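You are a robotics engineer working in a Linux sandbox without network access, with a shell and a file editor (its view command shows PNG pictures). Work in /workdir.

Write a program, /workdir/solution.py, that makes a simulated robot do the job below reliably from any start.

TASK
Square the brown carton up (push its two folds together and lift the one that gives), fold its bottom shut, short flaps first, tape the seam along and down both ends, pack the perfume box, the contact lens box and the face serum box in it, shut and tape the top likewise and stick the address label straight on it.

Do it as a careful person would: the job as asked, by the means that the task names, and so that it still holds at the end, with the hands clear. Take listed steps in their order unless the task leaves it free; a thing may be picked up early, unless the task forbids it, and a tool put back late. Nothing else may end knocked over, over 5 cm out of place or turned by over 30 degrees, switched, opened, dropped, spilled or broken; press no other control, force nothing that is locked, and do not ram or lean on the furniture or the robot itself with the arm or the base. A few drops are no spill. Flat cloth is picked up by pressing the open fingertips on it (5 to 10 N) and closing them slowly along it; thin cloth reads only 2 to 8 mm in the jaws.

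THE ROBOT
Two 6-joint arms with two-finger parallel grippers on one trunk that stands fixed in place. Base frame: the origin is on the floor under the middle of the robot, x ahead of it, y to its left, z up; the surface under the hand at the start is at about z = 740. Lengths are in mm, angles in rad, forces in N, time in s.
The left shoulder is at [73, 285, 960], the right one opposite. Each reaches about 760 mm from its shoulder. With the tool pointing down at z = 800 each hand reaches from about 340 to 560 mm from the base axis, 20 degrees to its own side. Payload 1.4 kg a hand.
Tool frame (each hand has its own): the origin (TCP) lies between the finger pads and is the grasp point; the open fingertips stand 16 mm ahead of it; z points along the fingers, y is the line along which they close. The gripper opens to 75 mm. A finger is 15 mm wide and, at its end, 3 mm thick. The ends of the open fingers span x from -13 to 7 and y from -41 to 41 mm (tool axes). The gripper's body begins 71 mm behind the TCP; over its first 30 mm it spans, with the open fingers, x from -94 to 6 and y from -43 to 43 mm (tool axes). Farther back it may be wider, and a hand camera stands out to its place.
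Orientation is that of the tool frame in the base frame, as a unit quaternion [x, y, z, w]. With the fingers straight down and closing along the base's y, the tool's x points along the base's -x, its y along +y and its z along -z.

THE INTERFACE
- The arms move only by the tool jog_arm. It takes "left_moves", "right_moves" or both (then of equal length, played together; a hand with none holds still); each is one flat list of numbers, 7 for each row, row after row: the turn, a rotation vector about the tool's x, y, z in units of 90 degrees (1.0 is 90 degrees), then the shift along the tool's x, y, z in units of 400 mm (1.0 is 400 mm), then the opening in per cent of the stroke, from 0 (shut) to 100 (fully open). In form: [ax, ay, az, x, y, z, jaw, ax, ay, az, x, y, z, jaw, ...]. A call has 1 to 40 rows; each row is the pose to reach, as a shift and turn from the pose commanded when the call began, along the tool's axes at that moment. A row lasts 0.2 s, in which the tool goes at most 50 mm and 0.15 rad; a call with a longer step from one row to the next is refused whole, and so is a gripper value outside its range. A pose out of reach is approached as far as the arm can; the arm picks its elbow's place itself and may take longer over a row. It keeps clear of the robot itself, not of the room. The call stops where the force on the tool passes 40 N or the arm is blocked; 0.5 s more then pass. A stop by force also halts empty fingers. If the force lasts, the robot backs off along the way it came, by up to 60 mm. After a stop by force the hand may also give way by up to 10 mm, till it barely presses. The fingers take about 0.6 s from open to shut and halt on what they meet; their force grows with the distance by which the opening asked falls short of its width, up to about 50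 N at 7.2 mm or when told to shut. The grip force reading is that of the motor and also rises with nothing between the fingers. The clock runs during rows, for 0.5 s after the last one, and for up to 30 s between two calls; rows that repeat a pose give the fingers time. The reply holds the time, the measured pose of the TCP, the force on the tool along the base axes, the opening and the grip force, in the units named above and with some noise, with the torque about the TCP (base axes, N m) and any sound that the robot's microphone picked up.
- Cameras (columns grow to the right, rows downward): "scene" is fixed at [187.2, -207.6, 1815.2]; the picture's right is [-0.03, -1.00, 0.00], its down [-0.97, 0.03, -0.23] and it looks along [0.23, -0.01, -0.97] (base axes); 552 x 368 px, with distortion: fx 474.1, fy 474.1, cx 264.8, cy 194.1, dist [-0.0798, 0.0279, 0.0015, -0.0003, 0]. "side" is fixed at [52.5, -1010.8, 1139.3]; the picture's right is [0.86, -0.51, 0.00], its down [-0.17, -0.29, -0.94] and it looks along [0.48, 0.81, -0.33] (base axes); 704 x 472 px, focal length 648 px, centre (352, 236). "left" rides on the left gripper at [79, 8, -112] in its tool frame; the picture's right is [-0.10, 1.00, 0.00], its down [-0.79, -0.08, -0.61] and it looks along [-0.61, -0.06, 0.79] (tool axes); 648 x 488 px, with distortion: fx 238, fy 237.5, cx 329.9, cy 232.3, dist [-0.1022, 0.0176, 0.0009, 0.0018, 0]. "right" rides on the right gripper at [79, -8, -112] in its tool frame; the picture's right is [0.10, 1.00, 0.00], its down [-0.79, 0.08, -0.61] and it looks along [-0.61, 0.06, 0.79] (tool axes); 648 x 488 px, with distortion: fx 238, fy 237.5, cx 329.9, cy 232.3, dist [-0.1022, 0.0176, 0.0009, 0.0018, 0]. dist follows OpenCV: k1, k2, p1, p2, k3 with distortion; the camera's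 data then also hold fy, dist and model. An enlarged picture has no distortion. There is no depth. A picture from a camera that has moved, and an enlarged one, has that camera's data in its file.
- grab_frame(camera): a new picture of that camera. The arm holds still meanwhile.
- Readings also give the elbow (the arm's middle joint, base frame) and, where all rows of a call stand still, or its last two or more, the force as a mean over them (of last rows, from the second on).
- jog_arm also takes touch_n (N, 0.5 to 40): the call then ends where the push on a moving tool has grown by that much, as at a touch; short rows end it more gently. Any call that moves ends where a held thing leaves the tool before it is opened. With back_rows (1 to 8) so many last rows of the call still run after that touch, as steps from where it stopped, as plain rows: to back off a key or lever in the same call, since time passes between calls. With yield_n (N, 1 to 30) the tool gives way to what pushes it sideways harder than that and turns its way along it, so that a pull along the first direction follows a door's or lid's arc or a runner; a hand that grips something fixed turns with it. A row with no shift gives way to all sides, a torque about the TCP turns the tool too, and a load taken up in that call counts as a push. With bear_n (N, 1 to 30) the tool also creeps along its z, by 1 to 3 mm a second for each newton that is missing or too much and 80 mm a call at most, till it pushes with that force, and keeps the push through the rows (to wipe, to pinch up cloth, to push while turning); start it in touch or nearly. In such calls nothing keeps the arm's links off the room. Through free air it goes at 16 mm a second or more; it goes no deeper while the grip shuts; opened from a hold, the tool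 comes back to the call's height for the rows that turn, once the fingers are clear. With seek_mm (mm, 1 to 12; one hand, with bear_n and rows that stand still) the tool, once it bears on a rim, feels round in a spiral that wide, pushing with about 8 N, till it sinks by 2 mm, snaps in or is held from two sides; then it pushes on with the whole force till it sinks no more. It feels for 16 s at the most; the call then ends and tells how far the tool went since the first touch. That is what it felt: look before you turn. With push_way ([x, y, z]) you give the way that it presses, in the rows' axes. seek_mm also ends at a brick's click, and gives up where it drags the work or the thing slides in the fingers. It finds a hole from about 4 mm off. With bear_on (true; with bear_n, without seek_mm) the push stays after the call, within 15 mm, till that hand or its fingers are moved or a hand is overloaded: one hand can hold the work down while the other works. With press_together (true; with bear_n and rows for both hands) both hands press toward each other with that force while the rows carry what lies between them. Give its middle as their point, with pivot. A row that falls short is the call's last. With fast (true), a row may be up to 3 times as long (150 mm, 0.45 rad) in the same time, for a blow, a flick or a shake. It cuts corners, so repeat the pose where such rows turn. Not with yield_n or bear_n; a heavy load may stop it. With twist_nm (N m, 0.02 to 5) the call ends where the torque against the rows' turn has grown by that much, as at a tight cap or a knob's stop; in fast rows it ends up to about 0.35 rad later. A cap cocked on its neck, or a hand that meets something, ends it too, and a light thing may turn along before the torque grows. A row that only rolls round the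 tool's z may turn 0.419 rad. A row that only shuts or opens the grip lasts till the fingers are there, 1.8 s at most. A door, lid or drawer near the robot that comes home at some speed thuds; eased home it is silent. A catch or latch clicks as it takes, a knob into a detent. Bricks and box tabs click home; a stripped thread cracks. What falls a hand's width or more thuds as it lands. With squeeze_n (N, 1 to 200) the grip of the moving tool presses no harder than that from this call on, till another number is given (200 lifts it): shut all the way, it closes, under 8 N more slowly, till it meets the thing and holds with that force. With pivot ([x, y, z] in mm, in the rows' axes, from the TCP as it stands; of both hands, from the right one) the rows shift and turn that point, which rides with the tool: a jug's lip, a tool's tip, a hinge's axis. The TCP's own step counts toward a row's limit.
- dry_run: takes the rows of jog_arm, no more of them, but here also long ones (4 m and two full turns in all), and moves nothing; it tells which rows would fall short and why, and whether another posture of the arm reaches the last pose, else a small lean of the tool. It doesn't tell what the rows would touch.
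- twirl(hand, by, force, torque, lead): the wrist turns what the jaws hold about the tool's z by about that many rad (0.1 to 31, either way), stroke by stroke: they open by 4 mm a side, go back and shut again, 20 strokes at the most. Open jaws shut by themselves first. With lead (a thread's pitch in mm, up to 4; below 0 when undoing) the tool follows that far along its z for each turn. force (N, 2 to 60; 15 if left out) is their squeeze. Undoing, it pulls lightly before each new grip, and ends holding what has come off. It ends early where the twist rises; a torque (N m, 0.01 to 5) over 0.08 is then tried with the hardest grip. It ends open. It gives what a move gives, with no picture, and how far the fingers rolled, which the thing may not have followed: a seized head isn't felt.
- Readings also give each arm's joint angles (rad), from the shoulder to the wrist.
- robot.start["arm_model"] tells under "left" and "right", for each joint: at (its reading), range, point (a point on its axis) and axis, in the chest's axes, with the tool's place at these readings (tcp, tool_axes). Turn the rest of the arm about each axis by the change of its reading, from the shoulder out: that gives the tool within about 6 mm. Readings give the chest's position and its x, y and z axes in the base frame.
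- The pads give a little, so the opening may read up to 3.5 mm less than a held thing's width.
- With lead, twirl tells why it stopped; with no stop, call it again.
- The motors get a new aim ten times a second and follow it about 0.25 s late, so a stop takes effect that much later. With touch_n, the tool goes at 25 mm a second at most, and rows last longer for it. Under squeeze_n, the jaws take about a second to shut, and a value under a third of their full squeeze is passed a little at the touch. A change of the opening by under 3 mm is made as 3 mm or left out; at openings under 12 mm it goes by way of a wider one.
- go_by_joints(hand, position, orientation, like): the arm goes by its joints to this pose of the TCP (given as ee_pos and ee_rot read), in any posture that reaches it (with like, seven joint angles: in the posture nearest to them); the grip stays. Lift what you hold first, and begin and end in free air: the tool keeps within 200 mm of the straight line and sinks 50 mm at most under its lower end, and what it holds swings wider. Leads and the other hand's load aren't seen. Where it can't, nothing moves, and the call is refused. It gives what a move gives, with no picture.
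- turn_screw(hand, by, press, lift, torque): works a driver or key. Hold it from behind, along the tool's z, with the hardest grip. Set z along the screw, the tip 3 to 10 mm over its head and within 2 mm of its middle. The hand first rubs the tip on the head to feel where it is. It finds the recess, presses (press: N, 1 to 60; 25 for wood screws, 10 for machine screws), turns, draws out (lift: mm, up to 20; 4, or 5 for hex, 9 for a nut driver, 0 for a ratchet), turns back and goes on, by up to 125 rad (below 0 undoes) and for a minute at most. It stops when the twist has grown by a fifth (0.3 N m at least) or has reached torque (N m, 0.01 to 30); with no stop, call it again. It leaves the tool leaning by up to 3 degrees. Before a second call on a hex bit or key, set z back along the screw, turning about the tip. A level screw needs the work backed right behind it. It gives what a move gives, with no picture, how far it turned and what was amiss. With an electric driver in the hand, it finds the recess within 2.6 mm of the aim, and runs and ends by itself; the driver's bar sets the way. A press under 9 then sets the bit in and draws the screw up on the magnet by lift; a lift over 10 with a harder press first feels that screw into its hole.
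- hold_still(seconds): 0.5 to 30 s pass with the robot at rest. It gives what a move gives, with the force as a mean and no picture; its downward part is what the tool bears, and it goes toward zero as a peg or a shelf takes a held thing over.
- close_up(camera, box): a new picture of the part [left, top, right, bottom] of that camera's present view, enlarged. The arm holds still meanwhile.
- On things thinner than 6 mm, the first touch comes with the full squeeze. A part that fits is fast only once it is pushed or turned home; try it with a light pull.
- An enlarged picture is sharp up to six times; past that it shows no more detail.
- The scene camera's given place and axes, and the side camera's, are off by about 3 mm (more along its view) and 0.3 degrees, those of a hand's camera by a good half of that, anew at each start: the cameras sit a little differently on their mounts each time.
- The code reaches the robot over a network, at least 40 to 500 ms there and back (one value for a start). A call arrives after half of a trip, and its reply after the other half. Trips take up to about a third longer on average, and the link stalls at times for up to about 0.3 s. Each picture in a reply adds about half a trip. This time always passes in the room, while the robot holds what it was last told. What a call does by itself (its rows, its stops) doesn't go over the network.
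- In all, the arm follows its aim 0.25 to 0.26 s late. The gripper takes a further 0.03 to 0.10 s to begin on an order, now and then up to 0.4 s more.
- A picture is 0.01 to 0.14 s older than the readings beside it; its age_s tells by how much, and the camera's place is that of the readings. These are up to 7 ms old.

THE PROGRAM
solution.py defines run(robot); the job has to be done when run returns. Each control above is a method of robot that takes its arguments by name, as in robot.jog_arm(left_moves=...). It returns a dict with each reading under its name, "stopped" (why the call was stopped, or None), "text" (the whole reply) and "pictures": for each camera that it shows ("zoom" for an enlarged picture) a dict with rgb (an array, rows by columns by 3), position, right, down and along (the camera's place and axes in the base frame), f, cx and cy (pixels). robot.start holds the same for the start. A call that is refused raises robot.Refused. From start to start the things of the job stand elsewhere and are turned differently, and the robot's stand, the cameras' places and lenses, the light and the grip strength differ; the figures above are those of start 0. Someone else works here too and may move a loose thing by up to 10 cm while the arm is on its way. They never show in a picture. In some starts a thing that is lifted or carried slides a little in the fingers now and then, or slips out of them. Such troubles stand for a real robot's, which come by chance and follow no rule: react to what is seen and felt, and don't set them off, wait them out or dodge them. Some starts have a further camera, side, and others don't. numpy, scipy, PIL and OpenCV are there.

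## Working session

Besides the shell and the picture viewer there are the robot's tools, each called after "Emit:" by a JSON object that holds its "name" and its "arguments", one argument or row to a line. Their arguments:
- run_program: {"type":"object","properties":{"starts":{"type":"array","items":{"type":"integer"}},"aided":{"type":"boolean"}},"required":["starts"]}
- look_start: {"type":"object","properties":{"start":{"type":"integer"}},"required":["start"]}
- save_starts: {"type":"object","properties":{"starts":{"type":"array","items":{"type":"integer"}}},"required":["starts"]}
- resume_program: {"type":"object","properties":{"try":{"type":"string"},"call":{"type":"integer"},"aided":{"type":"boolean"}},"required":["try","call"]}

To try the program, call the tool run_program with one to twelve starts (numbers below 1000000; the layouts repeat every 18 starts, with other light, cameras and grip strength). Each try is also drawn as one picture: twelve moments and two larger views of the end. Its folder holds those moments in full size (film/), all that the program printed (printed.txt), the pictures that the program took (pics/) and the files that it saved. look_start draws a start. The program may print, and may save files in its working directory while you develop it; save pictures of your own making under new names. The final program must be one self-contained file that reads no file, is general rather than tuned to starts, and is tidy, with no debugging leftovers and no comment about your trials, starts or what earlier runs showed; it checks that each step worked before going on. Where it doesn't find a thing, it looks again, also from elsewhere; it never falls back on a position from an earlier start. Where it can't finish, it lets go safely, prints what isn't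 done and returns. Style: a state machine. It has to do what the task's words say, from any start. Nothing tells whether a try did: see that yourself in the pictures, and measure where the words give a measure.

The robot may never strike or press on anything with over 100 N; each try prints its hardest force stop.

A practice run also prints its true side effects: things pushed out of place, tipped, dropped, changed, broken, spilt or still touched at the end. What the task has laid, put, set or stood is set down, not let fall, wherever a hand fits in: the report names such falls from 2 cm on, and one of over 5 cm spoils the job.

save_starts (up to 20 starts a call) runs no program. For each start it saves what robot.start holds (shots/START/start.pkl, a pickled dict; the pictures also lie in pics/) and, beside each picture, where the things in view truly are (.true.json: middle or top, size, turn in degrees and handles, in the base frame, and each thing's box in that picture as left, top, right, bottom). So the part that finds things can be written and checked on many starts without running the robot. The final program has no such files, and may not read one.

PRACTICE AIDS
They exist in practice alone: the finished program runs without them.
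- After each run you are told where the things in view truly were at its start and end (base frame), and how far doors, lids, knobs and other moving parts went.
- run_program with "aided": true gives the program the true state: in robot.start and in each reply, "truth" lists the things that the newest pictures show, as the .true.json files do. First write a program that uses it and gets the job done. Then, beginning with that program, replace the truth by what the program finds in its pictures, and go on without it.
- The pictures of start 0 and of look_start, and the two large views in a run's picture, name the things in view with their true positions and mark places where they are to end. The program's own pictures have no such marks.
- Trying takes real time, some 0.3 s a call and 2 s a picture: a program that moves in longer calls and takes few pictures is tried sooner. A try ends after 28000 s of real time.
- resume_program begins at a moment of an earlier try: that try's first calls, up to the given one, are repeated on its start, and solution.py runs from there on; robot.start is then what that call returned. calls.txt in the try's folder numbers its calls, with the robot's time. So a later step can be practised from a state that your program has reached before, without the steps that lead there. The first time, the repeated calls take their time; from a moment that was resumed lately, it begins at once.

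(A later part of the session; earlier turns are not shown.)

Emit:
{"name": "run_program", "arguments": {
  "starts": [5006,5011,5012,5014,5015,5019,5004,5009,5013,5021,5005,5017]
}}

```text
start 5006: the program ran to its end; ended at 1543 s after 930 calls; force stops 0; side effects: none; picture: runs/100_start5006/film.png
truly, at the start (base frame, mm): brown carton middle [487.0, -170.0, 742.0], turned -74.0 degrees; perfume box middle [297.0, -29.0, 758.0], turned -116.0 degrees; brown carton inside top [445.0, -182.0, 818.0], turned -74.0 degrees; contact lens box middle [491.0, 220.0, 753.0], turned -151.0 degrees; face serum box middle [327.0, 208.0, 757.0], turned 24.0 degrees; address label middle [548.0, 67.0, 815.0], turned -116.0 degrees; brown carton left bottom flap middle [397.0, -164.0, 748.0], turned to 0.0 degrees (shut 90.0, open 0.0); brown carton front bottom flap middle [402.0, -194.0, 742.0], turned to 0.0 degrees (shut 90.0, open 0.0); brown carton left wall middle [479.0, -141.0, 748.0], turned to 2.0 degrees (shut 90.0, open 0.0); brown carton back bottom flap middle [444.0, -339.0, 751.0], turned to 0.0 degrees (shut 90.0, open 0.0); brown carton right bottom flap middle [456.0, -366.0, 744.0], turned to -0.0 degrees (shut 90.0, open 0.0); brown carton left top flap middle [561.0, -117.0, 748.0], turned to 0.0 degrees (shut 90.0, open 0.0); brown carton back wall middle [529.0, -314.0, 751.0], turned to 178.0 degrees (shut 90.0, open 0.0); brown carton front top flap middle [573.0, -145.0, 742.0], turned to 0.0 degrees (shut 90.0, open 0.0); brown carton right wall middle [537.0, -343.0, 744.0], turned to 2.0 degrees (shut 90.0, open 0.0); label feeder middle [578.0, 53.0, 777.0], turned -116.0 degrees
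truly, at the end (base frame, mm): brown carton middle [452.0, -87.0, 792.0], turned -48.0 degrees; perfume box middle [405.0, -138.0, 765.0], turned -47.0 degrees; brown carton inside top [394.0, -138.0, 748.0], turned -48.0 degrees; contact lens box middle [355.0, -173.0, 760.0], turned -48.0 degrees; face serum box middle [440.0, -104.0, 764.0], turned 132.0 degrees; address label middle [374.0, -166.0, 845.0], turned -138.0 degrees; red tape gun middle [461.0, -546.0, 769.0], turned -7.0 degrees
truly, parts that move: brown carton left bottom flap turns from 90 (shut) to 0 (open) degrees: 0 at the start, 0 to 138.8 on the way, 89.7 at the end; brown carton front bottom flap turns from 90 (shut) to 0 (open) degrees: 0 at the start, -23.4 to 90.3 on the way, 90 at the end; brown carton left wall turns from 90 (shut) to 0 (open) degrees: 2 at the start, 2 to 135 on the way, 89.1 at the end; brown carton back bottom flap turns from 90 (shut) to 0 (open) degrees: 0 at the start, -26.7 to 90.3 on the way, 90 at the end; brown carton right bottom flap turns from 90 (shut) to 0 (open) degrees: -0 at the start, -0 to 146.2 on the way, 89.7 at the end; brown carton left top flap turns from 90 (shut) to 0 (open) degrees: 0 at the start, -1.2 to 141.6 on the way, 89.9 at the end; brown carton back wall turns from 90 (shut) to 0 (open) degrees: 178 at the start, 45 to 178 on the way, 90.9 at the end; brown carton front top flap turns from 90 (shut) to 0 (open) degrees: 0 at the start, -18.3 to 90.3 on the way, 90.2 at the end
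The carton is packed, taped and labelled.

start 5011: the program ran to its end; ended at 1590 s after 979 calls; force stops 0; side effects: none; picture: runs/100_start5011/film.png
truly, at the start (base frame, mm): brown carton middle [400.0, -65.0, 742.0], turned -90.0 degrees; perfume box middle [387.0, 112.0, 758.0], turned 179.0 degrees; brown carton inside top [355.0, -65.0, 818.0], turned -90.0 degrees; contact lens box middle [488.0, 273.0, 753.0], turned 177.0 degrees; face serum box middle [404.0, 296.0, 757.0], turned -89.0 degrees; address label middle [498.0, 150.0, 815.0], turned -90.0 degrees; brown carton left bottom flap middle [315.0, -35.0, 748.0], turned to 0.0 degrees (shut 90.0, open 0.0); brown carton front bottom flap middle [311.0, -65.0, 742.0], turned to 0.0 degrees (shut 90.0, open 0.0); brown carton left wall middle [400.0, -35.0, 748.0], turned to 2.0 degrees (shut 90.0, open 0.0); brown carton back bottom flap middle [311.0, -215.0, 751.0], turned to 0.0 degrees (shut 90.0, open 0.0); brown carton back wall middle [400.0, -215.0, 751.0], turned to 178.0 degrees (shut 90.0, open 0.0); brown carton right bottom flap middle [315.0, -245.0, 744.0], turned to -0.0 degrees (shut 90.0, open 0.0); brown carton left top flap middle [485.0, -35.0, 748.0], turned to 0.0 degrees (shut 90.0, open 0.0); brown carton front top flap middle [489.0, -65.0, 742.0], turned to 0.0 degrees (shut 90.0, open 0.0); brown carton right wall middle [400.0, -245.0, 744.0], turned to 2.0 degrees (shut 90.0, open 0.0); brown carton back top flap middle [489.0, -215.0, 751.0], turned to 0.0 degrees (shut 90.0, open 0.0)
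truly, at the end (base frame, mm): brown carton middle [418.0, -91.0, 792.0], turned -51.0 degrees; perfume box middle [373.0, -142.0, 765.0], turned -50.0 degrees; brown carton inside top [358.0, -139.0, 748.0], turned -51.0 degrees; contact lens box middle [323.0, -180.0, 760.0], turned -51.0 degrees; face serum box middle [412.0, -114.0, 763.0], turned -51.0 degrees; address label middle [334.0, -162.0, 845.0], turned -142.0 degrees; red tape gun middle [423.0, -478.0, 769.0], turned 10.0 degrees
truly, parts that move: brown carton left bottom flap turns from 90 (shut) to 0 (open) degrees: 0 at the start, 0 to 137.2 on the way, 89.7 at the end; brown carton front bottom flap turns from 90 (shut) to 0 (open) degrees: 0 at the start, -23.3 to 90.3 on the way, 90 at the end; brown carton left wall turns from 90 (shut) to 0 (open) degrees: 2 at the start, 2 to 135 on the way, 89.9 at the end; brown carton back bottom flap turns from 90 (shut) to 0 (open) degrees: 0 at the start, -23.6 to 90.3 on the way, 90 at the end; brown carton back wall turns from 90 (shut) to 0 (open) degrees: 178 at the start, 45 to 178 on the way, 90.1 at the end; brown carton right bottom flap turns from 90 (shut) to 0 (open) degrees: -0 at the start, -0 to 140.2 on the way, 89.7 at the end; brown carton left top flap turns from 90 (shut) to 0 (open) degrees: 0 at the start, 0 to 138.3 on the way, 89.9 at the end; brown carton front top flap turns from 90 (shut) to 0 (open) degrees: 0 at the start, -27.1 to 90.3 on the way, 90.2 at the end
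The carton is packed, taped and labelled.

start 5012: the program ran to its end; ended at 1677 s after 905 calls; force stops 0; side effects: none; picture: runs/100_start5012/film.png
truly, at the start (base frame, mm): brown carton middle [340.0, -108.0, 742.0], turned -79.0 degrees; perfume box middle [357.0, 194.0, 758.0], turned 119.0 degrees; brown carton inside top [296.0, -117.0, 818.0], turned -79.0 degrees; contact lens box middle [272.0, 184.0, 753.0], turned 95.0 degrees; face serum box middle [526.0, 264.0, 757.0], turned -100.0 degrees; address label middle [535.0, 101.0, 815.0], turned -118.0 degrees; brown carton left wall middle [334.0, -79.0, 748.0], turned to 2.0 degrees (shut 90.0, open 0.0); brown carton left bottom flap middle [251.0, -96.0, 748.0], turned to 0.0 degrees (shut 90.0, open 0.0); brown carton front bottom flap middle [253.0, -126.0, 742.0], turned to 0.0 degrees (shut 90.0, open 0.0); brown carton left top flap middle [417.0, -62.0, 748.0], turned to 0.0 degrees (shut 90.0, open 0.0); brown carton front top flap middle [427.0, -91.0, 742.0], turned to 0.0 degrees (shut 90.0, open 0.0); brown carton back wall middle [370.0, -255.0, 751.0], turned to 178.0 degrees (shut 90.0, open 0.0); brown carton back bottom flap middle [283.0, -273.0, 751.0], turned to 0.0 degrees (shut 90.0, open 0.0); brown carton right wall middle [376.0, -285.0, 744.0], turned to 2.0 degrees (shut 90.0, open 0.0); brown carton right bottom flap middle [293.0, -302.0, 744.0], turned to -0.0 degrees (shut 90.0, open 0.0); brown carton back top flap middle [457.0, -238.0, 751.0], turned to 0.0 degrees (shut 90.0, open 0.0)
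truly, at the end (base frame, mm): brown carton middle [427.0, -99.0, 792.0], turned -52.0 degrees; perfume box middle [377.0, -147.0, 765.0], turned -51.0 degrees; brown carton inside top [367.0, -146.0, 748.0], turned -52.0 degrees; contact lens box middle [326.0, -179.0, 760.0], turned 128.0 degrees; face serum box middle [415.0, -115.0, 764.0], turned 128.0 degrees; address label middle [337.0, -165.0, 845.0], turned -142.0 degrees; red tape gun middle [455.0, -497.0, 769.0], turned 22.0 degrees
truly, parts that move: brown carton left wall turns from 90 (shut) to 0 (open) degrees: 2 at the start, 2 to 135 on the way, 88.7 at the end; brown carton left bottom flap turns from 90 (shut) to 0 (open) degrees: 0 at the start, 0 to 139.1 on the way, 89.7 at the end; brown carton front bottom flap turns from 90 (shut) to 0 (open) degrees: 0 at the start, -25.5 to 90.3 on the way, 90 at the end; brown carton left top flap turns from 90 (shut) to 0 (open) degrees: 0 at the start, -1.4 to 139.1 on the way, 90 at the end; brown carton front top flap turns from 90 (shut) to 0 (open) degrees: 0 at the start, -21.4 to 90.3 on the way, 90.2 at the end; brown carton back wall turns from 90 (shut) to 0 (open) degrees: 178 at the start, 45 to 178 on the way, 91.2 at the end; brown carton back bottom flap turns from 90 (shut) to 0 (open) degrees: 0 at the start, -14.2 to 90.3 on the way, 90 at the end; brown carton right wall turns from 90 (shut) to 0 (open) degrees: 2 at the start, 2 to 135 on the way, 88.7 at the end
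tape: stopped in row 11 (right hand): the held thing left the tool
The carton is packed, taped and labelled.

start 5014: the program ran to its end; ended at 1628 s after 880 calls; force stops 1, the hardest at 44 N; side effects: none; picture: runs/100_start5014/film.png
truly, at the start (base frame, mm): brown carton middle [389.0, -74.0, 742.0], turned -124.0 degrees; perfume box middle [240.0, 118.0, 758.0], turned 168.0 degrees; brown carton inside top [353.0, -49.0, 818.0], turned -124.0 degrees; contact lens box middle [336.0, 159.0, 753.0], turned -84.0 degrees; face serum box middle [448.0, 312.0, 757.0], turned 167.0 degrees; address label middle [482.0, 176.0, 815.0], turned -94.0 degrees; brown carton front bottom flap middle [316.0, -24.0, 742.0], turned to 0.0 degrees (shut 90.0, open 0.0); brown carton left bottom flap middle [336.0, -1.0, 748.0], turned to 0.0 degrees (shut 90.0, open 0.0); brown carton back bottom flap middle [231.0, -148.0, 751.0], turned to 0.0 degrees (shut 90.0, open 0.0); brown carton left wall middle [407.0, -49.0, 748.0], turned to 2.0 degrees (shut 90.0, open 0.0); brown carton right bottom flap middle [218.0, -175.0, 744.0], turned to -0.0 degrees (shut 90.0, open 0.0); brown carton back wall middle [305.0, -198.0, 751.0], turned to 178.0 degrees (shut 90.0, open 0.0); brown carton right wall middle [288.0, -223.0, 744.0], turned to 2.0 degrees (shut 90.0, open 0.0); brown carton left top flap middle [477.0, -97.0, 748.0], turned to 0.0 degrees (shut 90.0, open 0.0); brown carton front top flap middle [463.0, -124.0, 742.0], turned to 0.0 degrees (shut 90.0, open 0.0); brown carton back top flap middle [378.0, -248.0, 751.0], turned to 0.0 degrees (shut 90.0, open 0.0)
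truly, at the end (base frame, mm): brown carton middle [415.0, -102.0, 792.0], turned -51.0 degrees; perfume box middle [372.0, -153.0, 764.0], turned -50.0 degrees; brown carton inside top [356.0, -150.0, 748.0], turned -51.0 degrees; contact lens box middle [319.0, -188.0, 760.0], turned 130.0 degrees; face serum box middle [406.0, -122.0, 764.0], turned -49.0 degrees; address label middle [338.0, -173.0, 845.0], turned -140.0 degrees; red tape gun middle [375.0, -428.0, 769.0], turned -1.0 degrees
truly, parts that move: brown carton front bottom flap turns from 90 (shut) to 0 (open) degrees: 0 at the start, -23.8 to 90.3 on the way, 90 at the end; brown carton left bottom flap turns from 90 (shut) to 0 (open) degrees: 0 at the start, 0 to 140.7 on the way, 89.7 at the end; brown carton back bottom flap turns from 90 (shut) to 0 (open) degrees: 0 at the start, -24.3 to 90.3 on the way, 90 at the end; brown carton left wall turns from 90 (shut) to 0 (open) degrees: 2 at the start, 2 to 135 on the way, 89.9 at the end; brown carton right bottom flap turns from 90 (shut) to 0 (open) degrees: -0 at the start, -0 to 147.1 on the way, 89.7 at the end; brown carton back wall turns from 90 (shut) to 0 (open) degrees: 178 at the start, 45 to 178 on the way, 90.1 at the end; brown carton right wall turns from 90 (shut) to 0 (open) degrees: 2 at the start, 2 to 135 on the way, 89.9 at the end; brown carton left top flap turns from 90 (shut) to 0 (open) degrees: 0 at the start, 0 to 140.1 on the way, 89.9 at the end
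The carton is packed, taped and labelled.

start 5015: the program ran to its end; ended at 1714 s after 993 calls; force stops 0; side effects: none; picture: runs/100_start5015/film.png
truly, at the start (base frame, mm): brown carton middle [440.0, -175.0, 742.0], turned -86.0 degrees; perfume box middle [399.0, 2.0, 758.0], turned -91.0 degrees; brown carton inside top [396.0, -178.0, 818.0], turned -86.0 degrees; contact lens box middle [464.0, 203.0, 753.0], turned -175.0 degrees; face serum box middle [294.0, 295.0, 757.0], turned 16.0 degrees; address label middle [498.0, 100.0, 815.0], turned -90.0 degrees; brown carton left bottom flap middle [354.0, -151.0, 748.0], turned to 0.0 degrees (shut 90.0, open 0.0); brown carton front bottom flap middle [352.0, -181.0, 742.0], turned to 0.0 degrees (shut 90.0, open 0.0); brown carton left wall middle [438.0, -145.0, 748.0], turned to 2.0 degrees (shut 90.0, open 0.0); brown carton back bottom flap middle [363.0, -331.0, 751.0], turned to 0.0 degrees (shut 90.0, open 0.0); brown carton back wall middle [451.0, -324.0, 751.0], turned to 178.0 degrees (shut 90.0, open 0.0); brown carton left top flap middle [523.0, -138.0, 748.0], turned to 0.0 degrees (shut 90.0, open 0.0); brown carton right bottom flap middle [369.0, -360.0, 744.0], turned to -0.0 degrees (shut 90.0, open 0.0); brown carton front top flap middle [529.0, -168.0, 742.0], turned to 0.0 degrees (shut 90.0, open 0.0); brown carton right wall middle [454.0, -354.0, 744.0], turned to 2.0 degrees (shut 90.0, open 0.0); brown carton back top flap middle [540.0, -318.0, 751.0], turned to 0.0 degrees (shut 90.0, open 0.0)
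truly, at the end (base frame, mm): brown carton middle [418.0, -187.0, 792.0], turned -52.0 degrees; perfume box middle [367.0, -233.0, 765.0], turned 130.0 degrees; brown carton inside top [358.0, -235.0, 748.0], turned -52.0 degrees; contact lens box middle [321.0, -273.0, 760.0], turned -52.0 degrees; face serum box middle [408.0, -206.0, 764.0], turned 128.0 degrees; address label middle [332.0, -258.0, 845.0], turned -142.0 degrees; red tape gun middle [423.0, -525.0, 769.0], turned 11.0 degrees; brown carton back wall middle [299.0, -284.0, 792.0], turned to 91.3 degrees (shut 90.0, open 0.0); brown carton back top flap middle [329.0, -261.0, 843.0], turned to 90.2 degrees (shut 90.0, open 0.0); brown carton right top flap middle [400.0, -291.0, 839.0], turned to 89.9 degrees (shut 90.0, open 0.0); brown carton right wall middle [424.0, -320.0, 792.0], turned to 88.7 degrees (shut 90.0, open 0.0); brown carton back bottom flap middle [329.0, -261.0, 742.0], turned to 90.0 degrees (shut 90.0, open 0.0)
truly, parts that move: brown carton left bottom flap turns from 90 (shut) to 0 (open) degrees: 0 at the start, 0 to 140.7 on the way, 89.7 at the end; brown carton front bottom flap turns from 90 (shut) to 0 (open) degrees: 0 at the start, -24.2 to 90.3 on the way, 90 at the end; brown carton left wall turns from 90 (shut) to 0 (open) degrees: 2 at the start, 2 to 135 on the way, 88.7 at the end; brown carton back bottom flap turns from 90 (shut) to 0 (open) degrees: 0 at the start, -21 to 90.3 on the way, 90 at the end; brown carton back wall turns from 90 (shut) to 0 (open) degrees: 178 at the start, 45 to 178 on the way, 91.3 at the end; brown carton left top flap turns from 90 (shut) to 0 (open) degrees: 0 at the start, 0 to 141.9 on the way, 89.9 at the end; brown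 carton right bottom flap turns from 90 (shut) to 0 (open) degrees: -0 at the start, -0 to 145.3 on the way, 89.7 at the end; brown carton front top flap turns from 90 (shut) to 0 (open) degrees: 0 at the start, -27.5 to 90.3 on the way, 90.2 at the end
tape: stopped in row 6 (right hand): the held thing left the tool
The carton is packed, taped and labelled.

start 5019: the program ran to its end; ended at 1643 s after 943 calls; force stops 0; side effects: none; picture: runs/100_start5019/film.png
truly, at the start (base frame, mm): brown carton middle [387.0, -120.0, 742.0], turned -83.0 degrees; perfume box middle [371.0, 71.0, 758.0], turned -76.0 degrees; brown carton inside top [342.0, -126.0, 818.0], turned -83.0 degrees; contact lens box middle [436.0, 280.0, 753.0], turned -6.0 degrees; face serum box middle [272.0, 127.0, 757.0], turned -149.0 degrees; address label middle [519.0, 78.0, 815.0], turned -68.0 degrees; brown carton left bottom flap middle [299.0, -100.0, 748.0], turned to 0.0 degrees (shut 90.0, open 0.0); brown carton front bottom flap middle [299.0, -131.0, 742.0], turned to 0.0 degrees (shut 90.0, open 0.0); brown carton left wall middle [383.0, -90.0, 748.0], turned to 2.0 degrees (shut 90.0, open 0.0); brown carton back bottom flap middle [316.0, -280.0, 751.0], turned to 0.0 degrees (shut 90.0, open 0.0); brown carton back wall middle [405.0, -269.0, 751.0], turned to 178.0 degrees (shut 90.0, open 0.0); brown carton right bottom flap middle [324.0, -309.0, 744.0], turned to -0.0 degrees (shut 90.0, open 0.0); brown carton left top flap middle [467.0, -80.0, 748.0], turned to 0.0 degrees (shut 90.0, open 0.0); brown carton front top flap middle [475.0, -110.0, 742.0], turned to 0.0 degrees (shut 90.0, open 0.0); brown carton right wall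 middle [408.0, -299.0, 744.0], turned to 2.0 degrees (shut 90.0, open 0.0); brown carton back top flap middle [493.0, -258.0, 751.0], turned to 0.0 degrees (shut 90.0, open 0.0)
truly, at the end (base frame, mm): brown carton middle [446.0, -225.0, 792.0], turned -61.0 degrees; perfume box middle [387.0, -263.0, 765.0], turned 120.0 degrees; brown carton inside top [379.0, -262.0, 748.0], turned -61.0 degrees; contact lens box middle [334.0, -290.0, 760.0], turned 118.0 degrees; face serum box middle [435.0, -245.0, 764.0], turned 119.0 degrees; address label middle [344.0, -288.0, 845.0], turned -151.0 degrees; red tape gun middle [408.0, -519.0, 769.0], turned 7.0 degrees; brown carton back wall middle [312.0, -300.0, 792.0], turned to 90.5 degrees (shut 90.0, open 0.0); brown carton back top flap middle [345.0, -281.0, 843.0], turned to 90.2 degrees (shut 90.0, open 0.0); brown carton right top flap middle [412.0, -323.0, 839.0], turned to 89.9 degrees (shut 90.0, open 0.0); brown carton right wall middle [430.0, -356.0, 792.0], turned to 89.5 degrees (shut 90.0, open 0.0); brown carton back bottom flap middle [345.0, -281.0, 742.0], turned to 90.0 degrees (shut 90.0, open 0.0); brown carton right bottom flap middle [412.0, -323.0, 745.0], turned to 89.7 degrees (shut 90.0, open 0.0)
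truly, parts that move: brown carton left bottom flap turns from 90 (shut) to 0 (open) degrees: 0 at the start, 0 to 138.7 on the way, 89.7 at the end; brown carton front bottom flap turns from 90 (shut) to 0 (open) degrees: 0 at the start, -26.5 to 90.3 on the way, 90 at the end; brown carton left wall turns from 90 (shut) to 0 (open) degrees: 2 at the start, 2 to 134.5 on the way, 89.5 at the end; brown carton back bottom flap turns from 90 (shut) to 0 (open) degrees: 0 at the start, -19.5 to 90.3 on the way, 90 at the end; brown carton back wall turns from 90 (shut) to 0 (open) degrees: 178 at the start, 45.5 to 178 on the way, 90.5 at the end; brown carton right bottom flap turns from 90 (shut) to 0 (open) degrees: -0 at the start, -0 to 146.6 on the way, 89.7 at the end; brown carton left top flap turns from 90 (shut) to 0 (open) degrees: 0 at the start, -1.1 to 139.1 on the way, 89.9 at the end; brown carton front top flap turns from 90 (shut) to 0 (open) degrees: 0 at the start, -22.5 to 90.3 on the way, 90.2 at the end
The carton is packed, taped and labelled.

start 5004: the program ran to its end; ended at 73 s after 37 calls; force stops 0; side effects: none; picture: runs/100_start5004/film.png
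truly, at the start (base frame, mm): brown carton middle [452.0, -280.0, 742.0], turned -75.0 degrees; perfume box middle [316.0, 31.0, 758.0], turned -53.0 degrees; brown carton inside top [409.0, -292.0, 818.0], turned -75.0 degrees; contact lens box middle [225.0, -165.0, 753.0], turned 95.0 degrees; face serum box middle [253.0, 154.0, 757.0], turned -68.0 degrees; address label middle [507.0, -85.0, 815.0], turned -71.0 degrees; brown carton front bottom flap middle [366.0, -304.0, 742.0], turned to 0.1 degrees (shut 90.0, open 0.0); brown carton left bottom flap middle [362.0, -274.0, 748.0], turned to 0.0 degrees (shut 90.0, open 0.0); brown carton back bottom flap middle [405.0, -448.0, 751.0], turned to 0.0 degrees (shut 90.0, open 0.0); brown carton left wall middle [444.0, -251.0, 748.0], turned to 2.0 degrees (shut 90.0, open 0.0); brown carton right bottom flap middle [417.0, -476.0, 744.0], turned to -0.0 degrees (shut 90.0, open 0.0); brown carton back wall middle [491.0, -425.0, 751.0], turned to 178.0 degrees (shut 90.0, open 0.0); brown carton left top flap middle [526.0, -229.0, 748.0], turned to 0.0 degrees (shut 90.0, open 0.0); brown carton front top flap middle [537.0, -257.0, 742.0], turned to 0.0 degrees (shut 90.0, open 0.0); label feeder middle [539.0, -74.0, 777.0], turned -71.0 degrees; brown carton back top flap middle [577.0, -402.0, 751.0], turned to -0.1 degrees (shut 90.0, open 0.0)
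truly, at the end (base frame, mm): brown carton middle [452.0, -280.0, 742.0], turned -75.0 degrees; perfume box middle [316.0, 31.0, 758.0], turned -53.0 degrees; brown carton inside top [409.0, -292.0, 818.0], turned -75.0 degrees; contact lens box middle [225.0, -165.0, 753.0], turned 95.0 degrees; face serum box middle [253.0, 154.0, 757.0], turned -68.0 degrees; address label middle [507.0, -85.0, 815.0], turned -71.0 degrees; red tape gun middle [436.0, -618.0, 769.0], turned 9.0 degrees; brown carton back bottom flap middle [405.0, -448.0, 751.0], turned to 0.0 degrees (shut 90.0, open 0.0); brown carton right bottom flap middle [417.0, -476.0, 744.0], turned to -0.0 degrees (shut 90.0, open 0.0); folded pyjama top middle [370.0, 847.0, 771.0], turned -89.0 degrees; folded pyjama top middle [362.0, 850.0, 750.0], turned -91.0 degrees; brown carton front bottom flap middle [366.0, -304.0, 742.0], turned to 0.1 degrees (shut 90.0, open 0.0); brown carton back wall middle [491.0, -425.0, 751.0], turned to 178.0 degrees (shut 90.0, open 0.0); brown carton left bottom flap middle [362.0, -274.0, 748.0], turned to 0.0 degrees (shut 90.0, open 0.0)
truly, parts that move: brown carton front bottom flap turns from 90 (shut) to 0 (open) degrees: 0.1 at the start, 0.1 to 0.1 on the way, 0.1 at the end; brown carton left bottom flap turns from 90 (shut) to 0 (open) degrees: 0 at the start, 0 to 0 on the way, 0 at the end; brown carton back bottom flap turns from 90 (shut) to 0 (open) degrees: 0 at the start, 0 to 0 on the way, 0 at the end; brown carton left wall turns from 90 (shut) to 0 (open) degrees: 2 at the start, 2 to 2 on the way, 2 at the end; brown carton right bottom flap turns from 90 (shut) to 0 (open) degrees: -0 at the start, -0 to -0 on the way, -0 at the end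; brown carton back wall turns from 90 (shut) to 0 (open) degrees: 178 at the start, 178 to 178 on the way, 178 at the end; brown carton left top flap turns from 90 (shut) to 0 (open) degrees: 0 at the start, 0 to 0 on the way, 0 at the end; brown carton front top flap turns from 90 (shut) to 0 (open) degrees: 0 at the start, 0 to 0 on the way, 0 at the end
calibrate: I didn't manage to calibrate the left arm
Not done: taping the bottom, packing the face serum box, packing the contact lens box, packing the perfume box, taping the top, the label, putting the tape gun back.

start 5009: the program ran to its end; ended at 1725 s after 934 calls; force stops 0; side effects: none; picture: runs/100_start5009/film.png
truly, at the start (base frame, mm): perfume box middle [390.0, 8.0, 758.0], turned -28.0 degrees; brown carton inside top [440.0, -177.0, 818.0], turned -110.0 degrees; contact lens box middle [523.0, 156.0, 753.0], turned 92.0 degrees; face serum box middle [328.0, 189.0, 757.0], turned -17.0 degrees; address label middle [508.0, 10.0, 815.0], turned -90.0 degrees; brown carton front bottom flap middle [398.0, -162.0, 742.0], turned to 0.0 degrees (shut 90.0, open 0.0); brown carton back bottom flap middle [347.0, -303.0, 751.0], turned to 0.0 degrees (shut 90.0, open 0.0); brown carton left bottom flap middle [412.0, -135.0, 748.0], turned to 0.0 degrees (shut 90.0, open 0.0); brown carton right bottom flap middle [340.0, -333.0, 744.0], turned to -0.0 degrees (shut 90.0, open 0.0); brown carton back wall middle [430.0, -333.0, 751.0], turned to 178.0 degrees (shut 90.0, open 0.0); brown carton left wall middle [492.0, -164.0, 748.0], turned to 2.0 degrees (shut 90.0, open 0.0); label feeder middle [541.0, 10.0, 777.0], turned -90.0 degrees; brown carton right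 wall middle [420.0, -362.0, 744.0], turned to 2.0 degrees (shut 90.0, open 0.0); brown carton left top flap middle [572.0, -193.0, 748.0], turned to 0.0 degrees (shut 90.0, open 0.0); brown carton front top flap middle [565.0, -223.0, 742.0], turned to 0.0 degrees (shut 90.0, open 0.0); brown carton back top flap middle [514.0, -364.0, 751.0], turned to 0.0 degrees (shut 90.0, open 0.0)
truly, at the end (base frame, mm): brown carton middle [454.0, -220.0, 792.0], turned -62.0 degrees; perfume box middle [396.0, -263.0, 765.0], turned 120.0 degrees; brown carton inside top [386.0, -256.0, 748.0], turned -62.0 degrees; contact lens box middle [343.0, -287.0, 760.0], turned 118.0 degrees; face serum box middle [440.0, -238.0, 764.0], turned 118.0 degrees; address label middle [360.0, -284.0, 846.0], turned -150.0 degrees; brown carton back wall middle [319.0, -294.0, 792.0], turned to 91.1 degrees (shut 90.0, open 0.0); brown carton back top flap middle [353.0, -277.0, 843.0], turned to 90.2 degrees (shut 90.0, open 0.0); brown carton right top flap middle [418.0, -318.0, 839.0], turned to 89.9 degrees (shut 90.0, open 0.0); brown carton right wall middle [436.0, -352.0, 792.0], turned to 88.9 degrees (shut 90.0, open 0.0); brown carton back bottom flap middle [353.0, -277.0, 742.0], turned to 90.0 degrees (shut 90.0, open 0.0); brown carton right bottom flap middle [418.0, -318.0, 745.0], turned to 89.7 degrees (shut 90.0, open 0.0); red tape gun middle [532.0, -568.0, 769.0], turned 34.0 degrees
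truly, parts that move: brown carton front bottom flap turns from 90 (shut) to 0 (open) degrees: 0 at the start, -24.8 to 90.3 on the way, 90 at the end; brown carton back bottom flap turns from 90 (shut) to 0 (open) degrees: 0 at the start, -24.8 to 90.3 on the way, 90 at the end; brown carton left bottom flap turns from 90 (shut) to 0 (open) degrees: 0 at the start, 0 to 138.5 on the way, 89.7 at the end; brown carton right bottom flap turns from 90 (shut) to 0 (open) degrees: -0 at the start, -0 to 145.5 on the way, 89.7 at the end; brown carton back wall turns from 90 (shut) to 0 (open) degrees: 178 at the start, 45 to 178 on the way, 91.1 at the end; brown carton left wall turns from 90 (shut) to 0 (open) degrees: 2 at the start, 2 to 135 on the way, 88.9 at the end; brown carton right wall turns from 90 (shut) to 0 (open) degrees: 2 at the start, 2 to 135 on the way, 88.9 at the end; brown carton left top flap turns from 90 (shut) to 0 (open) degrees: 0 at the start, -1 to 140.3 on the way, 89.9 at the end
The carton is packed, taped and labelled.

start 5013: the program ran to its end; ended at 1691 s after 1016 calls; force stops 0; side effects: none; picture: runs/100_start5013/film.png
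truly, at the start (base frame, mm): brown carton middle [379.0, -207.0, 742.0], turned -80.0 degrees; perfume box middle [392.0, 32.0, 758.0], turned -9.0 degrees; brown carton inside top [335.0, -214.0, 818.0], turned -80.0 degrees; contact lens box middle [308.0, 148.0, 753.0], turned 18.0 degrees; face serum box middle [498.0, 141.0, 757.0], turned -77.0 degrees; address label middle [508.0, -18.0, 815.0], turned -83.0 degrees; brown carton left bottom flap middle [290.0, -192.0, 748.0], turned to 0.0 degrees (shut 90.0, open 0.0); brown carton left wall middle [374.0, -177.0, 748.0], turned to 2.0 degrees (shut 90.0, open 0.0); brown carton front bottom flap middle [292.0, -222.0, 742.0], turned to 0.0 degrees (shut 90.0, open 0.0); brown carton left top flap middle [458.0, -162.0, 748.0], turned to 0.0 degrees (shut 90.0, open 0.0); brown carton back bottom flap middle [317.0, -370.0, 751.0], turned to 0.0 degrees (shut 90.0, open 0.0); brown carton front top flap middle [467.0, -191.0, 742.0], turned to 0.0 degrees (shut 90.0, open 0.0); brown carton back wall middle [405.0, -354.0, 751.0], turned to 178.0 degrees (shut 90.0, open 0.0); brown carton right bottom flap middle [327.0, -398.0, 744.0], turned to -0.0 degrees (shut 90.0, open 0.0); brown carton right wall middle [410.0, -384.0, 744.0], turned to 2.0 degrees (shut 90.0, open 0.0); brown carton back top flap middle [493.0, -339.0, 751.0], turned to 0.0 degrees (shut 90.0, open 0.0)
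truly, at the end (base frame, mm): brown carton middle [458.0, -250.0, 792.0], turned -86.0 degrees; perfume box middle [388.0, -265.0, 765.0], turned 96.0 degrees; brown carton inside top [381.0, -256.0, 748.0], turned -86.0 degrees; contact lens box middle [330.0, -270.0, 760.0], turned 95.0 degrees; face serum box middle [438.0, -259.0, 764.0], turned -86.0 degrees; address label middle [345.0, -275.0, 845.0], turned -177.0 degrees; brown carton right wall middle [388.0, -364.0, 792.0], turned to 89.0 degrees (shut 90.0, open 0.0); brown carton right top flap middle [385.0, -325.0, 839.0], turned to 90.3 degrees (shut 90.0, open 0.0); red tape gun middle [486.0, -607.0, 769.0], turned -9.0 degrees; brown carton back top flap middle [343.0, -261.0, 843.0], turned to 90.2 degrees (shut 90.0, open 0.0); brown carton back wall middle [305.0, -263.0, 792.0], turned to 91.0 degrees (shut 90.0, open 0.0); brown carton right bottom flap middle [385.0, -325.0, 745.0], turned to 89.7 degrees (shut 90.0, open 0.0); folded pyjama top middle [420.0, 897.0, 771.0], turned -89.0 degrees; brown carton back bottom flap middle [343.0, -261.0, 742.0], turned to 90.0 degrees (shut 90.0, open 0.0)
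truly, parts that move: brown carton left bottom flap turns from 90 (shut) to 0 (open) degrees: 0 at the start, 0 to 139 on the way, 89.7 at the end; brown carton left wall turns from 90 (shut) to 0 (open) degrees: 2 at the start, 2 to 135 on the way, 89 at the end; brown carton front bottom flap turns from 90 (shut) to 0 (open) degrees: 0 at the start, -23.9 to 90.3 on the way, 90 at the end; brown carton left top flap turns from 90 (shut) to 0 (open) degrees: 0 at the start, -0.3 to 138.7 on the way, 89.9 at the end; brown carton back bottom flap turns from 90 (shut) to 0 (open) degrees: 0 at the start, -22.9 to 90.3 on the way, 90 at the end; brown carton front top flap turns from 90 (shut) to 0 (open) degrees: 0 at the start, -22.6 to 90.3 on the way, 90.2 at the end; brown carton back wall turns from 90 (shut) to 0 (open) degrees: 178 at the start, 45 to 178 on the way, 91 at the end; brown carton right bottom flap turns from 90 (shut) to 0 (open) degrees: -0 at the start, -0 to 149.3 on the way, 89.7 at the end
check_tape: stopped in row 39 (right hand): the held thing left the tool
The carton is packed, taped and labelled.

start 5021: the program ran to its end; ended at 1645 s after 968 calls; force stops 0; side effects: none; picture: runs/100_start5021/film.png
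truly, at the start (base frame, mm): brown carton middle [449.0, -274.0, 742.0], turned -55.0 degrees; perfume box middle [331.0, -109.0, 758.0], turned 164.0 degrees; brown carton inside top [413.0, -299.0, 818.0], turned -55.0 degrees; contact lens box middle [344.0, 150.0, 753.0], turned 179.0 degrees; face serum box middle [427.0, -46.0, 757.0], turned 95.0 degrees; address label middle [533.0, -17.0, 815.0], turned -108.0 degrees; brown carton left bottom flap middle [362.0, -298.0, 748.0], turned to 0.0 degrees (shut 90.0, open 0.0); brown carton front bottom flap middle [376.0, -325.0, 742.0], turned to 0.1 degrees (shut 90.0, open 0.0); brown carton left wall middle [432.0, -249.0, 748.0], turned to 2.0 degrees (shut 90.0, open 0.0); brown carton back bottom flap middle [462.0, -448.0, 751.0], turned to 0.0 degrees (shut 90.0, open 0.0); brown carton right bottom flap middle [482.0, -470.0, 744.0], turned to -0.0 degrees (shut 90.0, open 0.0); brown carton left top flap middle [502.0, -201.0, 748.0], turned to 0.0 degrees (shut 90.0, open 0.0); brown carton back wall middle [535.0, -397.0, 751.0], turned to 178.0 degrees (shut 90.0, open 0.0); brown carton front top flap middle [522.0, -223.0, 742.0], turned to 0.0 degrees (shut 90.0, open 0.0); brown carton back top flap middle [608.0, -346.0, 751.0], turned to -0.1 degrees (shut 90.0, open 0.0); label feeder middle [565.0, -28.0, 777.0], turned -108.0 degrees
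truly, at the end (base frame, mm): brown carton middle [439.0, -90.0, 792.0], turned -52.0 degrees; perfume box middle [393.0, -141.0, 765.0], turned 129.0 degrees; brown carton inside top [379.0, -138.0, 748.0], turned -52.0 degrees; contact lens box middle [342.0, -174.0, 760.0], turned -53.0 degrees; face serum box middle [428.0, -107.0, 764.0], turned -52.0 degrees; address label middle [356.0, -166.0, 845.0], turned -141.0 degrees; red tape gun middle [479.0, -698.0, 769.0], turned 12.0 degrees; folded pyjama top middle [420.0, 847.0, 771.0], turned -89.0 degrees; folded pyjama top middle [411.0, 850.0, 750.0], turned -91.0 degrees
truly, parts that move: brown carton left bottom flap turns from 90 (shut) to 0 (open) degrees: 0 at the start, 0 to 137.4 on the way, 89.7 at the end; brown carton front bottom flap turns from 90 (shut) to 0 (open) degrees: 0.1 at the start, -22 to 90.3 on the way, 90 at the end; brown carton left wall turns from 90 (shut) to 0 (open) degrees: 2 at the start, 2 to 135 on the way, 88.9 at the end; brown carton back bottom flap turns from 90 (shut) to 0 (open) degrees: 0 at the start, -24.9 to 90.3 on the way, 90 at the end; brown carton right bottom flap turns from 90 (shut) to 0 (open) degrees: -0 at the start, -0 to 144.1 on the way, 89.7 at the end; brown carton left top flap turns from 90 (shut) to 0 (open) degrees: 0 at the start, -0.2 to 136.2 on the way, 89.9 at the end; brown carton back wall turns from 90 (shut) to 0 (open) degrees: 178 at the start, 45 to 178 on the way, 91.1 at the end; brown carton front top flap turns from 90 (shut) to 0 (open) degrees: 0 at the start, -23.6 to 90.3 on the way, 90.2 at the end
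clear_table: the face serum box isn't where it was
The carton is packed, taped and labelled.

start 5005: the program ran to its end; ended at 1559 s after 951 calls; force stops 0; side effects: none; picture: runs/100_start5005/film.png
truly, at the start (base frame, mm): brown carton middle [529.0, -151.0, 742.0], turned -72.0 degrees; perfume box middle [381.0, 36.0, 758.0], turned -178.0 degrees; brown carton inside top [486.0, -165.0, 818.0], turned -72.0 degrees; contact lens box middle [420.0, 220.0, 753.0], turned 142.0 degrees; face serum box middle [490.0, 38.0, 757.0], turned 33.0 degrees; address label middle [618.0, 68.0, 815.0], turned -68.0 degrees; brown carton left bottom flap middle [439.0, -149.0, 748.0], turned to 0.0 degrees (shut 90.0, open 0.0); brown carton front bottom flap middle [444.0, -179.0, 742.0], turned to 0.0 degrees (shut 90.0, open 0.0); brown carton left wall middle [520.0, -123.0, 748.0], turned to 2.0 degrees (shut 90.0, open 0.0); brown carton back bottom flap middle [490.0, -321.0, 751.0], turned to 0.0 degrees (shut 90.0, open 0.0); brown carton right bottom flap middle [503.0, -349.0, 744.0], turned to -0.0 degrees (shut 90.0, open 0.0); brown carton back wall middle [575.0, -294.0, 751.0], turned to 178.0 degrees (shut 90.0, open 0.0); brown carton left top flap middle [601.0, -97.0, 748.0], turned to 0.0 degrees (shut 90.0, open 0.0); brown carton right wall middle [584.0, -323.0, 744.0], turned to 2.0 degrees (shut 90.0, open 0.0); brown carton front top flap middle [613.0, -124.0, 742.0], turned to 0.0 degrees (shut 90.0, open 0.0); brown carton back top flap middle [659.0, -267.0, 751.0], turned to 0.0 degrees (shut 90.0, open 0.0)
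truly, at the end (base frame, mm): brown carton middle [480.0, -109.0, 792.0], turned -47.0 degrees; perfume box middle [437.0, -166.0, 764.0], turned -46.0 degrees; brown carton inside top [424.0, -162.0, 748.0], turned -47.0 degrees; contact lens box middle [392.0, -205.0, 760.0], turned -47.0 degrees; face serum box middle [469.0, -125.0, 764.0], turned 134.0 degrees; address label middle [398.0, -189.0, 845.0], turned -137.0 degrees; red tape gun middle [534.0, -543.0, 769.0], turned 9.0 degrees
truly, parts that move: brown carton left bottom flap turns from 90 (shut) to 0 (open) degrees: 0 at the start, 0 to 140.7 on the way, 89.7 at the end; brown carton front bottom flap turns from 90 (shut) to 0 (open) degrees: 0 at the start, -25.9 to 90.3 on the way, 90 at the end; brown carton left wall turns from 90 (shut) to 0 (open) degrees: 2 at the start, 2 to 135 on the way, 90.2 at the end; brown carton back bottom flap turns from 90 (shut) to 0 (open) degrees: 0 at the start, -14.8 to 90.3 on the way, 90 at the end; brown carton right bottom flap turns from 90 (shut) to 0 (open) degrees: -0 at the start, -0 to 146.7 on the way, 89.7 at the end; brown carton back wall turns from 90 (shut) to 0 (open) degrees: 178 at the start, 45 to 178 on the way, 89.8 at the end; brown carton left top flap turns from 90 (shut) to 0 (open) degrees: 0 at the start, -1.4 to 139.5 on the way, 89.9 at the end; brown carton right wall turns from 90 (shut) to 0 (open) degrees: 2 at the start, 2 to 135 on the way, 90.2 at the end
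The carton is packed, taped and labelled.

start 5017: the program ran to its end; ended at 1696 s after 921 calls; force stops 0; side effects: none; picture: runs/100_start5017/film.png
truly, at the start (base frame, mm): brown carton middle [391.0, -84.0, 742.0], turned -94.0 degrees; perfume box middle [283.0, 91.0, 758.0], turned 157.0 degrees; brown carton inside top [347.0, -81.0, 818.0], turned -94.0 degrees; contact lens box middle [262.0, 260.0, 753.0], turned -52.0 degrees; face serum box middle [423.0, 329.0, 757.0], turned -43.0 degrees; address label middle [500.0, 161.0, 815.0], turned -72.0 degrees; brown carton left bottom flap middle [308.0, -48.0, 748.0], turned to 0.0 degrees (shut 90.0, open 0.0); brown carton front bottom flap middle [302.0, -78.0, 742.0], turned to 0.0 degrees (shut 90.0, open 0.0); brown carton left wall middle [393.0, -54.0, 748.0], turned to 2.0 degrees (shut 90.0, open 0.0); brown carton back bottom flap middle [292.0, -228.0, 751.0], turned to 0.0 degrees (shut 90.0, open 0.0); label feeder middle [532.0, 171.0, 777.0], turned -72.0 degrees; brown carton right bottom flap middle [294.0, -258.0, 744.0], turned to -0.0 degrees (shut 90.0, open 0.0); brown carton back wall middle [381.0, -234.0, 751.0], turned to 178.0 degrees (shut 90.0, open 0.0); brown carton left top flap middle [478.0, -60.0, 748.0], turned to 0.0 degrees (shut 90.0, open 0.0); brown carton front top flap middle [480.0, -90.0, 742.0], turned to 0.0 degrees (shut 90.0, open 0.0); brown carton right wall middle [379.0, -264.0, 744.0], turned to 2.0 degrees (shut 90.0, open 0.0)
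truly, at the end (base frame, mm): brown carton middle [441.0, -117.0, 792.0], turned -63.0 degrees; perfume box middle [381.0, -155.0, 765.0], turned 120.0 degrees; brown carton inside top [372.0, -152.0, 748.0], turned -63.0 degrees; contact lens box middle [329.0, -183.0, 760.0], turned 117.0 degrees; face serum box middle [425.0, -129.0, 764.0], turned 117.0 degrees; address label middle [340.0, -164.0, 845.0], turned -152.0 degrees; red tape gun middle [426.0, -476.0, 769.0], turned 3.0 degrees
truly, parts that move: brown carton left bottom flap turns from 90 (shut) to 0 (open) degrees: 0 at the start, 0 to 140.7 on the way, 89.7 at the end; brown carton front bottom flap turns from 90 (shut) to 0 (open) degrees: 0 at the start, -24.8 to 90.3 on the way, 90 at the end; brown carton left wall turns from 90 (shut) to 0 (open) degrees: 2 at the start, 2 to 135 on the way, 88.7 at the end; brown carton back bottom flap turns from 90 (shut) to 0 (open) degrees: 0 at the start, -14.5 to 90.3 on the way, 90 at the end; brown carton right bottom flap turns from 90 (shut) to 0 (open) degrees: -0 at the start, -0 to 147.8 on the way, 89.7 at the end; brown carton back wall turns from 90 (shut) to 0 (open) degrees: 178 at the start, 45 to 178 on the way, 91.3 at the end; brown carton left top flap turns from 90 (shut) to 0 (open) degrees: 0 at the start, 0 to 144.2 on the way, 89.9 at the end; brown carton front top flap turns from 90 (shut) to 0 (open) degrees: 0 at the start, -30 to 90.3 on the way, 90.2 at the end
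The carton is packed, taped and labelled.
```

```bash
cd /workdir; cat runs/100_start5004/calls.txt | awk '{printf "%s ", $NF}'; echo; ls runs/100_start5004/pics/*.png | xargs -n1 basename | tr '\n' ' '; cat dev/flat.py; python3 - <<'E'
import cv2,glob,numpy as np
fs=sorted(glob.glob('runs/100_start5004/pics/*.png'))
fs=[f for f in fs if not f.split('/')[-1].startswith('000')][:9]
ims=[cv2.resize(cv2.imread(f),(460,345)) for f in fs]
cv2.imwrite('/tmp/a.png',np.vstack([np.hstack(ims[i:i+3]) for i in (0,3,6)]))
E
```

```text
jog_arm jog_arm grab_frame close_up grab_frame jog_arm grab_frame jog_arm grab_frame close_up grab_frame jog_arm grab_frame jog_arm grab_frame jog_arm grab_frame jog_arm grab_frame close_up grab_frame jog_arm grab_frame jog_arm grab_frame jog_arm grab_frame close_up grab_frame jog_arm grab_frame jog_arm grab_frame close_up grab_frame jog_arm jog_arm 
000_left.png 000_right.png 000_scene.png 000_side.png 004_scene.png 005_zoom.png 006_scene.png 009_left.png 012_scene.png 013_zoom.png 014_scene.png 017_left.png 019_left.png 021_left.png 024_scene.png 025_zoom.png 026_scene.png 029_left.png 031_left.png 034_scene.png 035_zoom.png 036_scene.png 039_left.png 042_scene.png 043_zoom.png 044_scene.png 
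# ---------------------------------------------------------------- the flat carton

# The carton's frame: origin on the table under the middle of the wall that lies undermost, x along
# that wall to the right, y toward the top flaps, z up.
FLAT_OUTLINE = [
    [(-102, -52), (-102, -123.5), (42, -123.5)], [(48, -127.3), (253.5, -127.3), (253.5, -53)],
    [(256.5, -50), (256.5, 50)], [(253.5, 53), (253.5, 127.3), (48, 127.3)],
    [(42, 123.5), (-102, 123.5), (-102, 52)], [(-106, 45), (-106, -45)]]


def flat_edges():
    lines = [[(u, v, min(12.5, 10.8 + 0.035 * u) if u < 45 else 12.5) for u, v in line] for line in FLAT_OUTLINE]
    points, along = (np.vstack(a) for a in zip(*map(edge_points, lines)))
    return points, along, np.cross(along, Z)


def guess_flat(view):
    brown = view.mask(BROWN)
    parts = [(brown, oblong(-106, 256, -126, 126), 2.0), (brown, oblong(-126, 276, -146, 146), -1.29)]
    C, value = Plan(view, TABLE + 10, 4.0).match(parts, np.arange(-180, 0, 3) * DEG)
    return C if value > 0.75 else None


def fit_flat(view, C):
    """The flat carton's pose from a picture whose camera is known."""
    x, share, _ = fit_edges(view, flat_edges(), view.tint(BROWN), lambda x: inv(slid(C, x)) @ view.T,
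                            (1, 1, 0.005), (14, 7, 4))
    return slid(C, x), share


def fit_camera(view, C, reaches=(32, 20, 10, 5, 3)):
    """A camera's pose from its picture of the flat carton."""
    start = inv(C) @ view.T
    x, share, normal = fit_edges(view, flat_edges(), view.tint(BROWN), lambda x: nudged(start, x),
                                 (0.005,) * 3 + (1,) * 3, reaches)
    return nudged(view.T, x), share, normal
```

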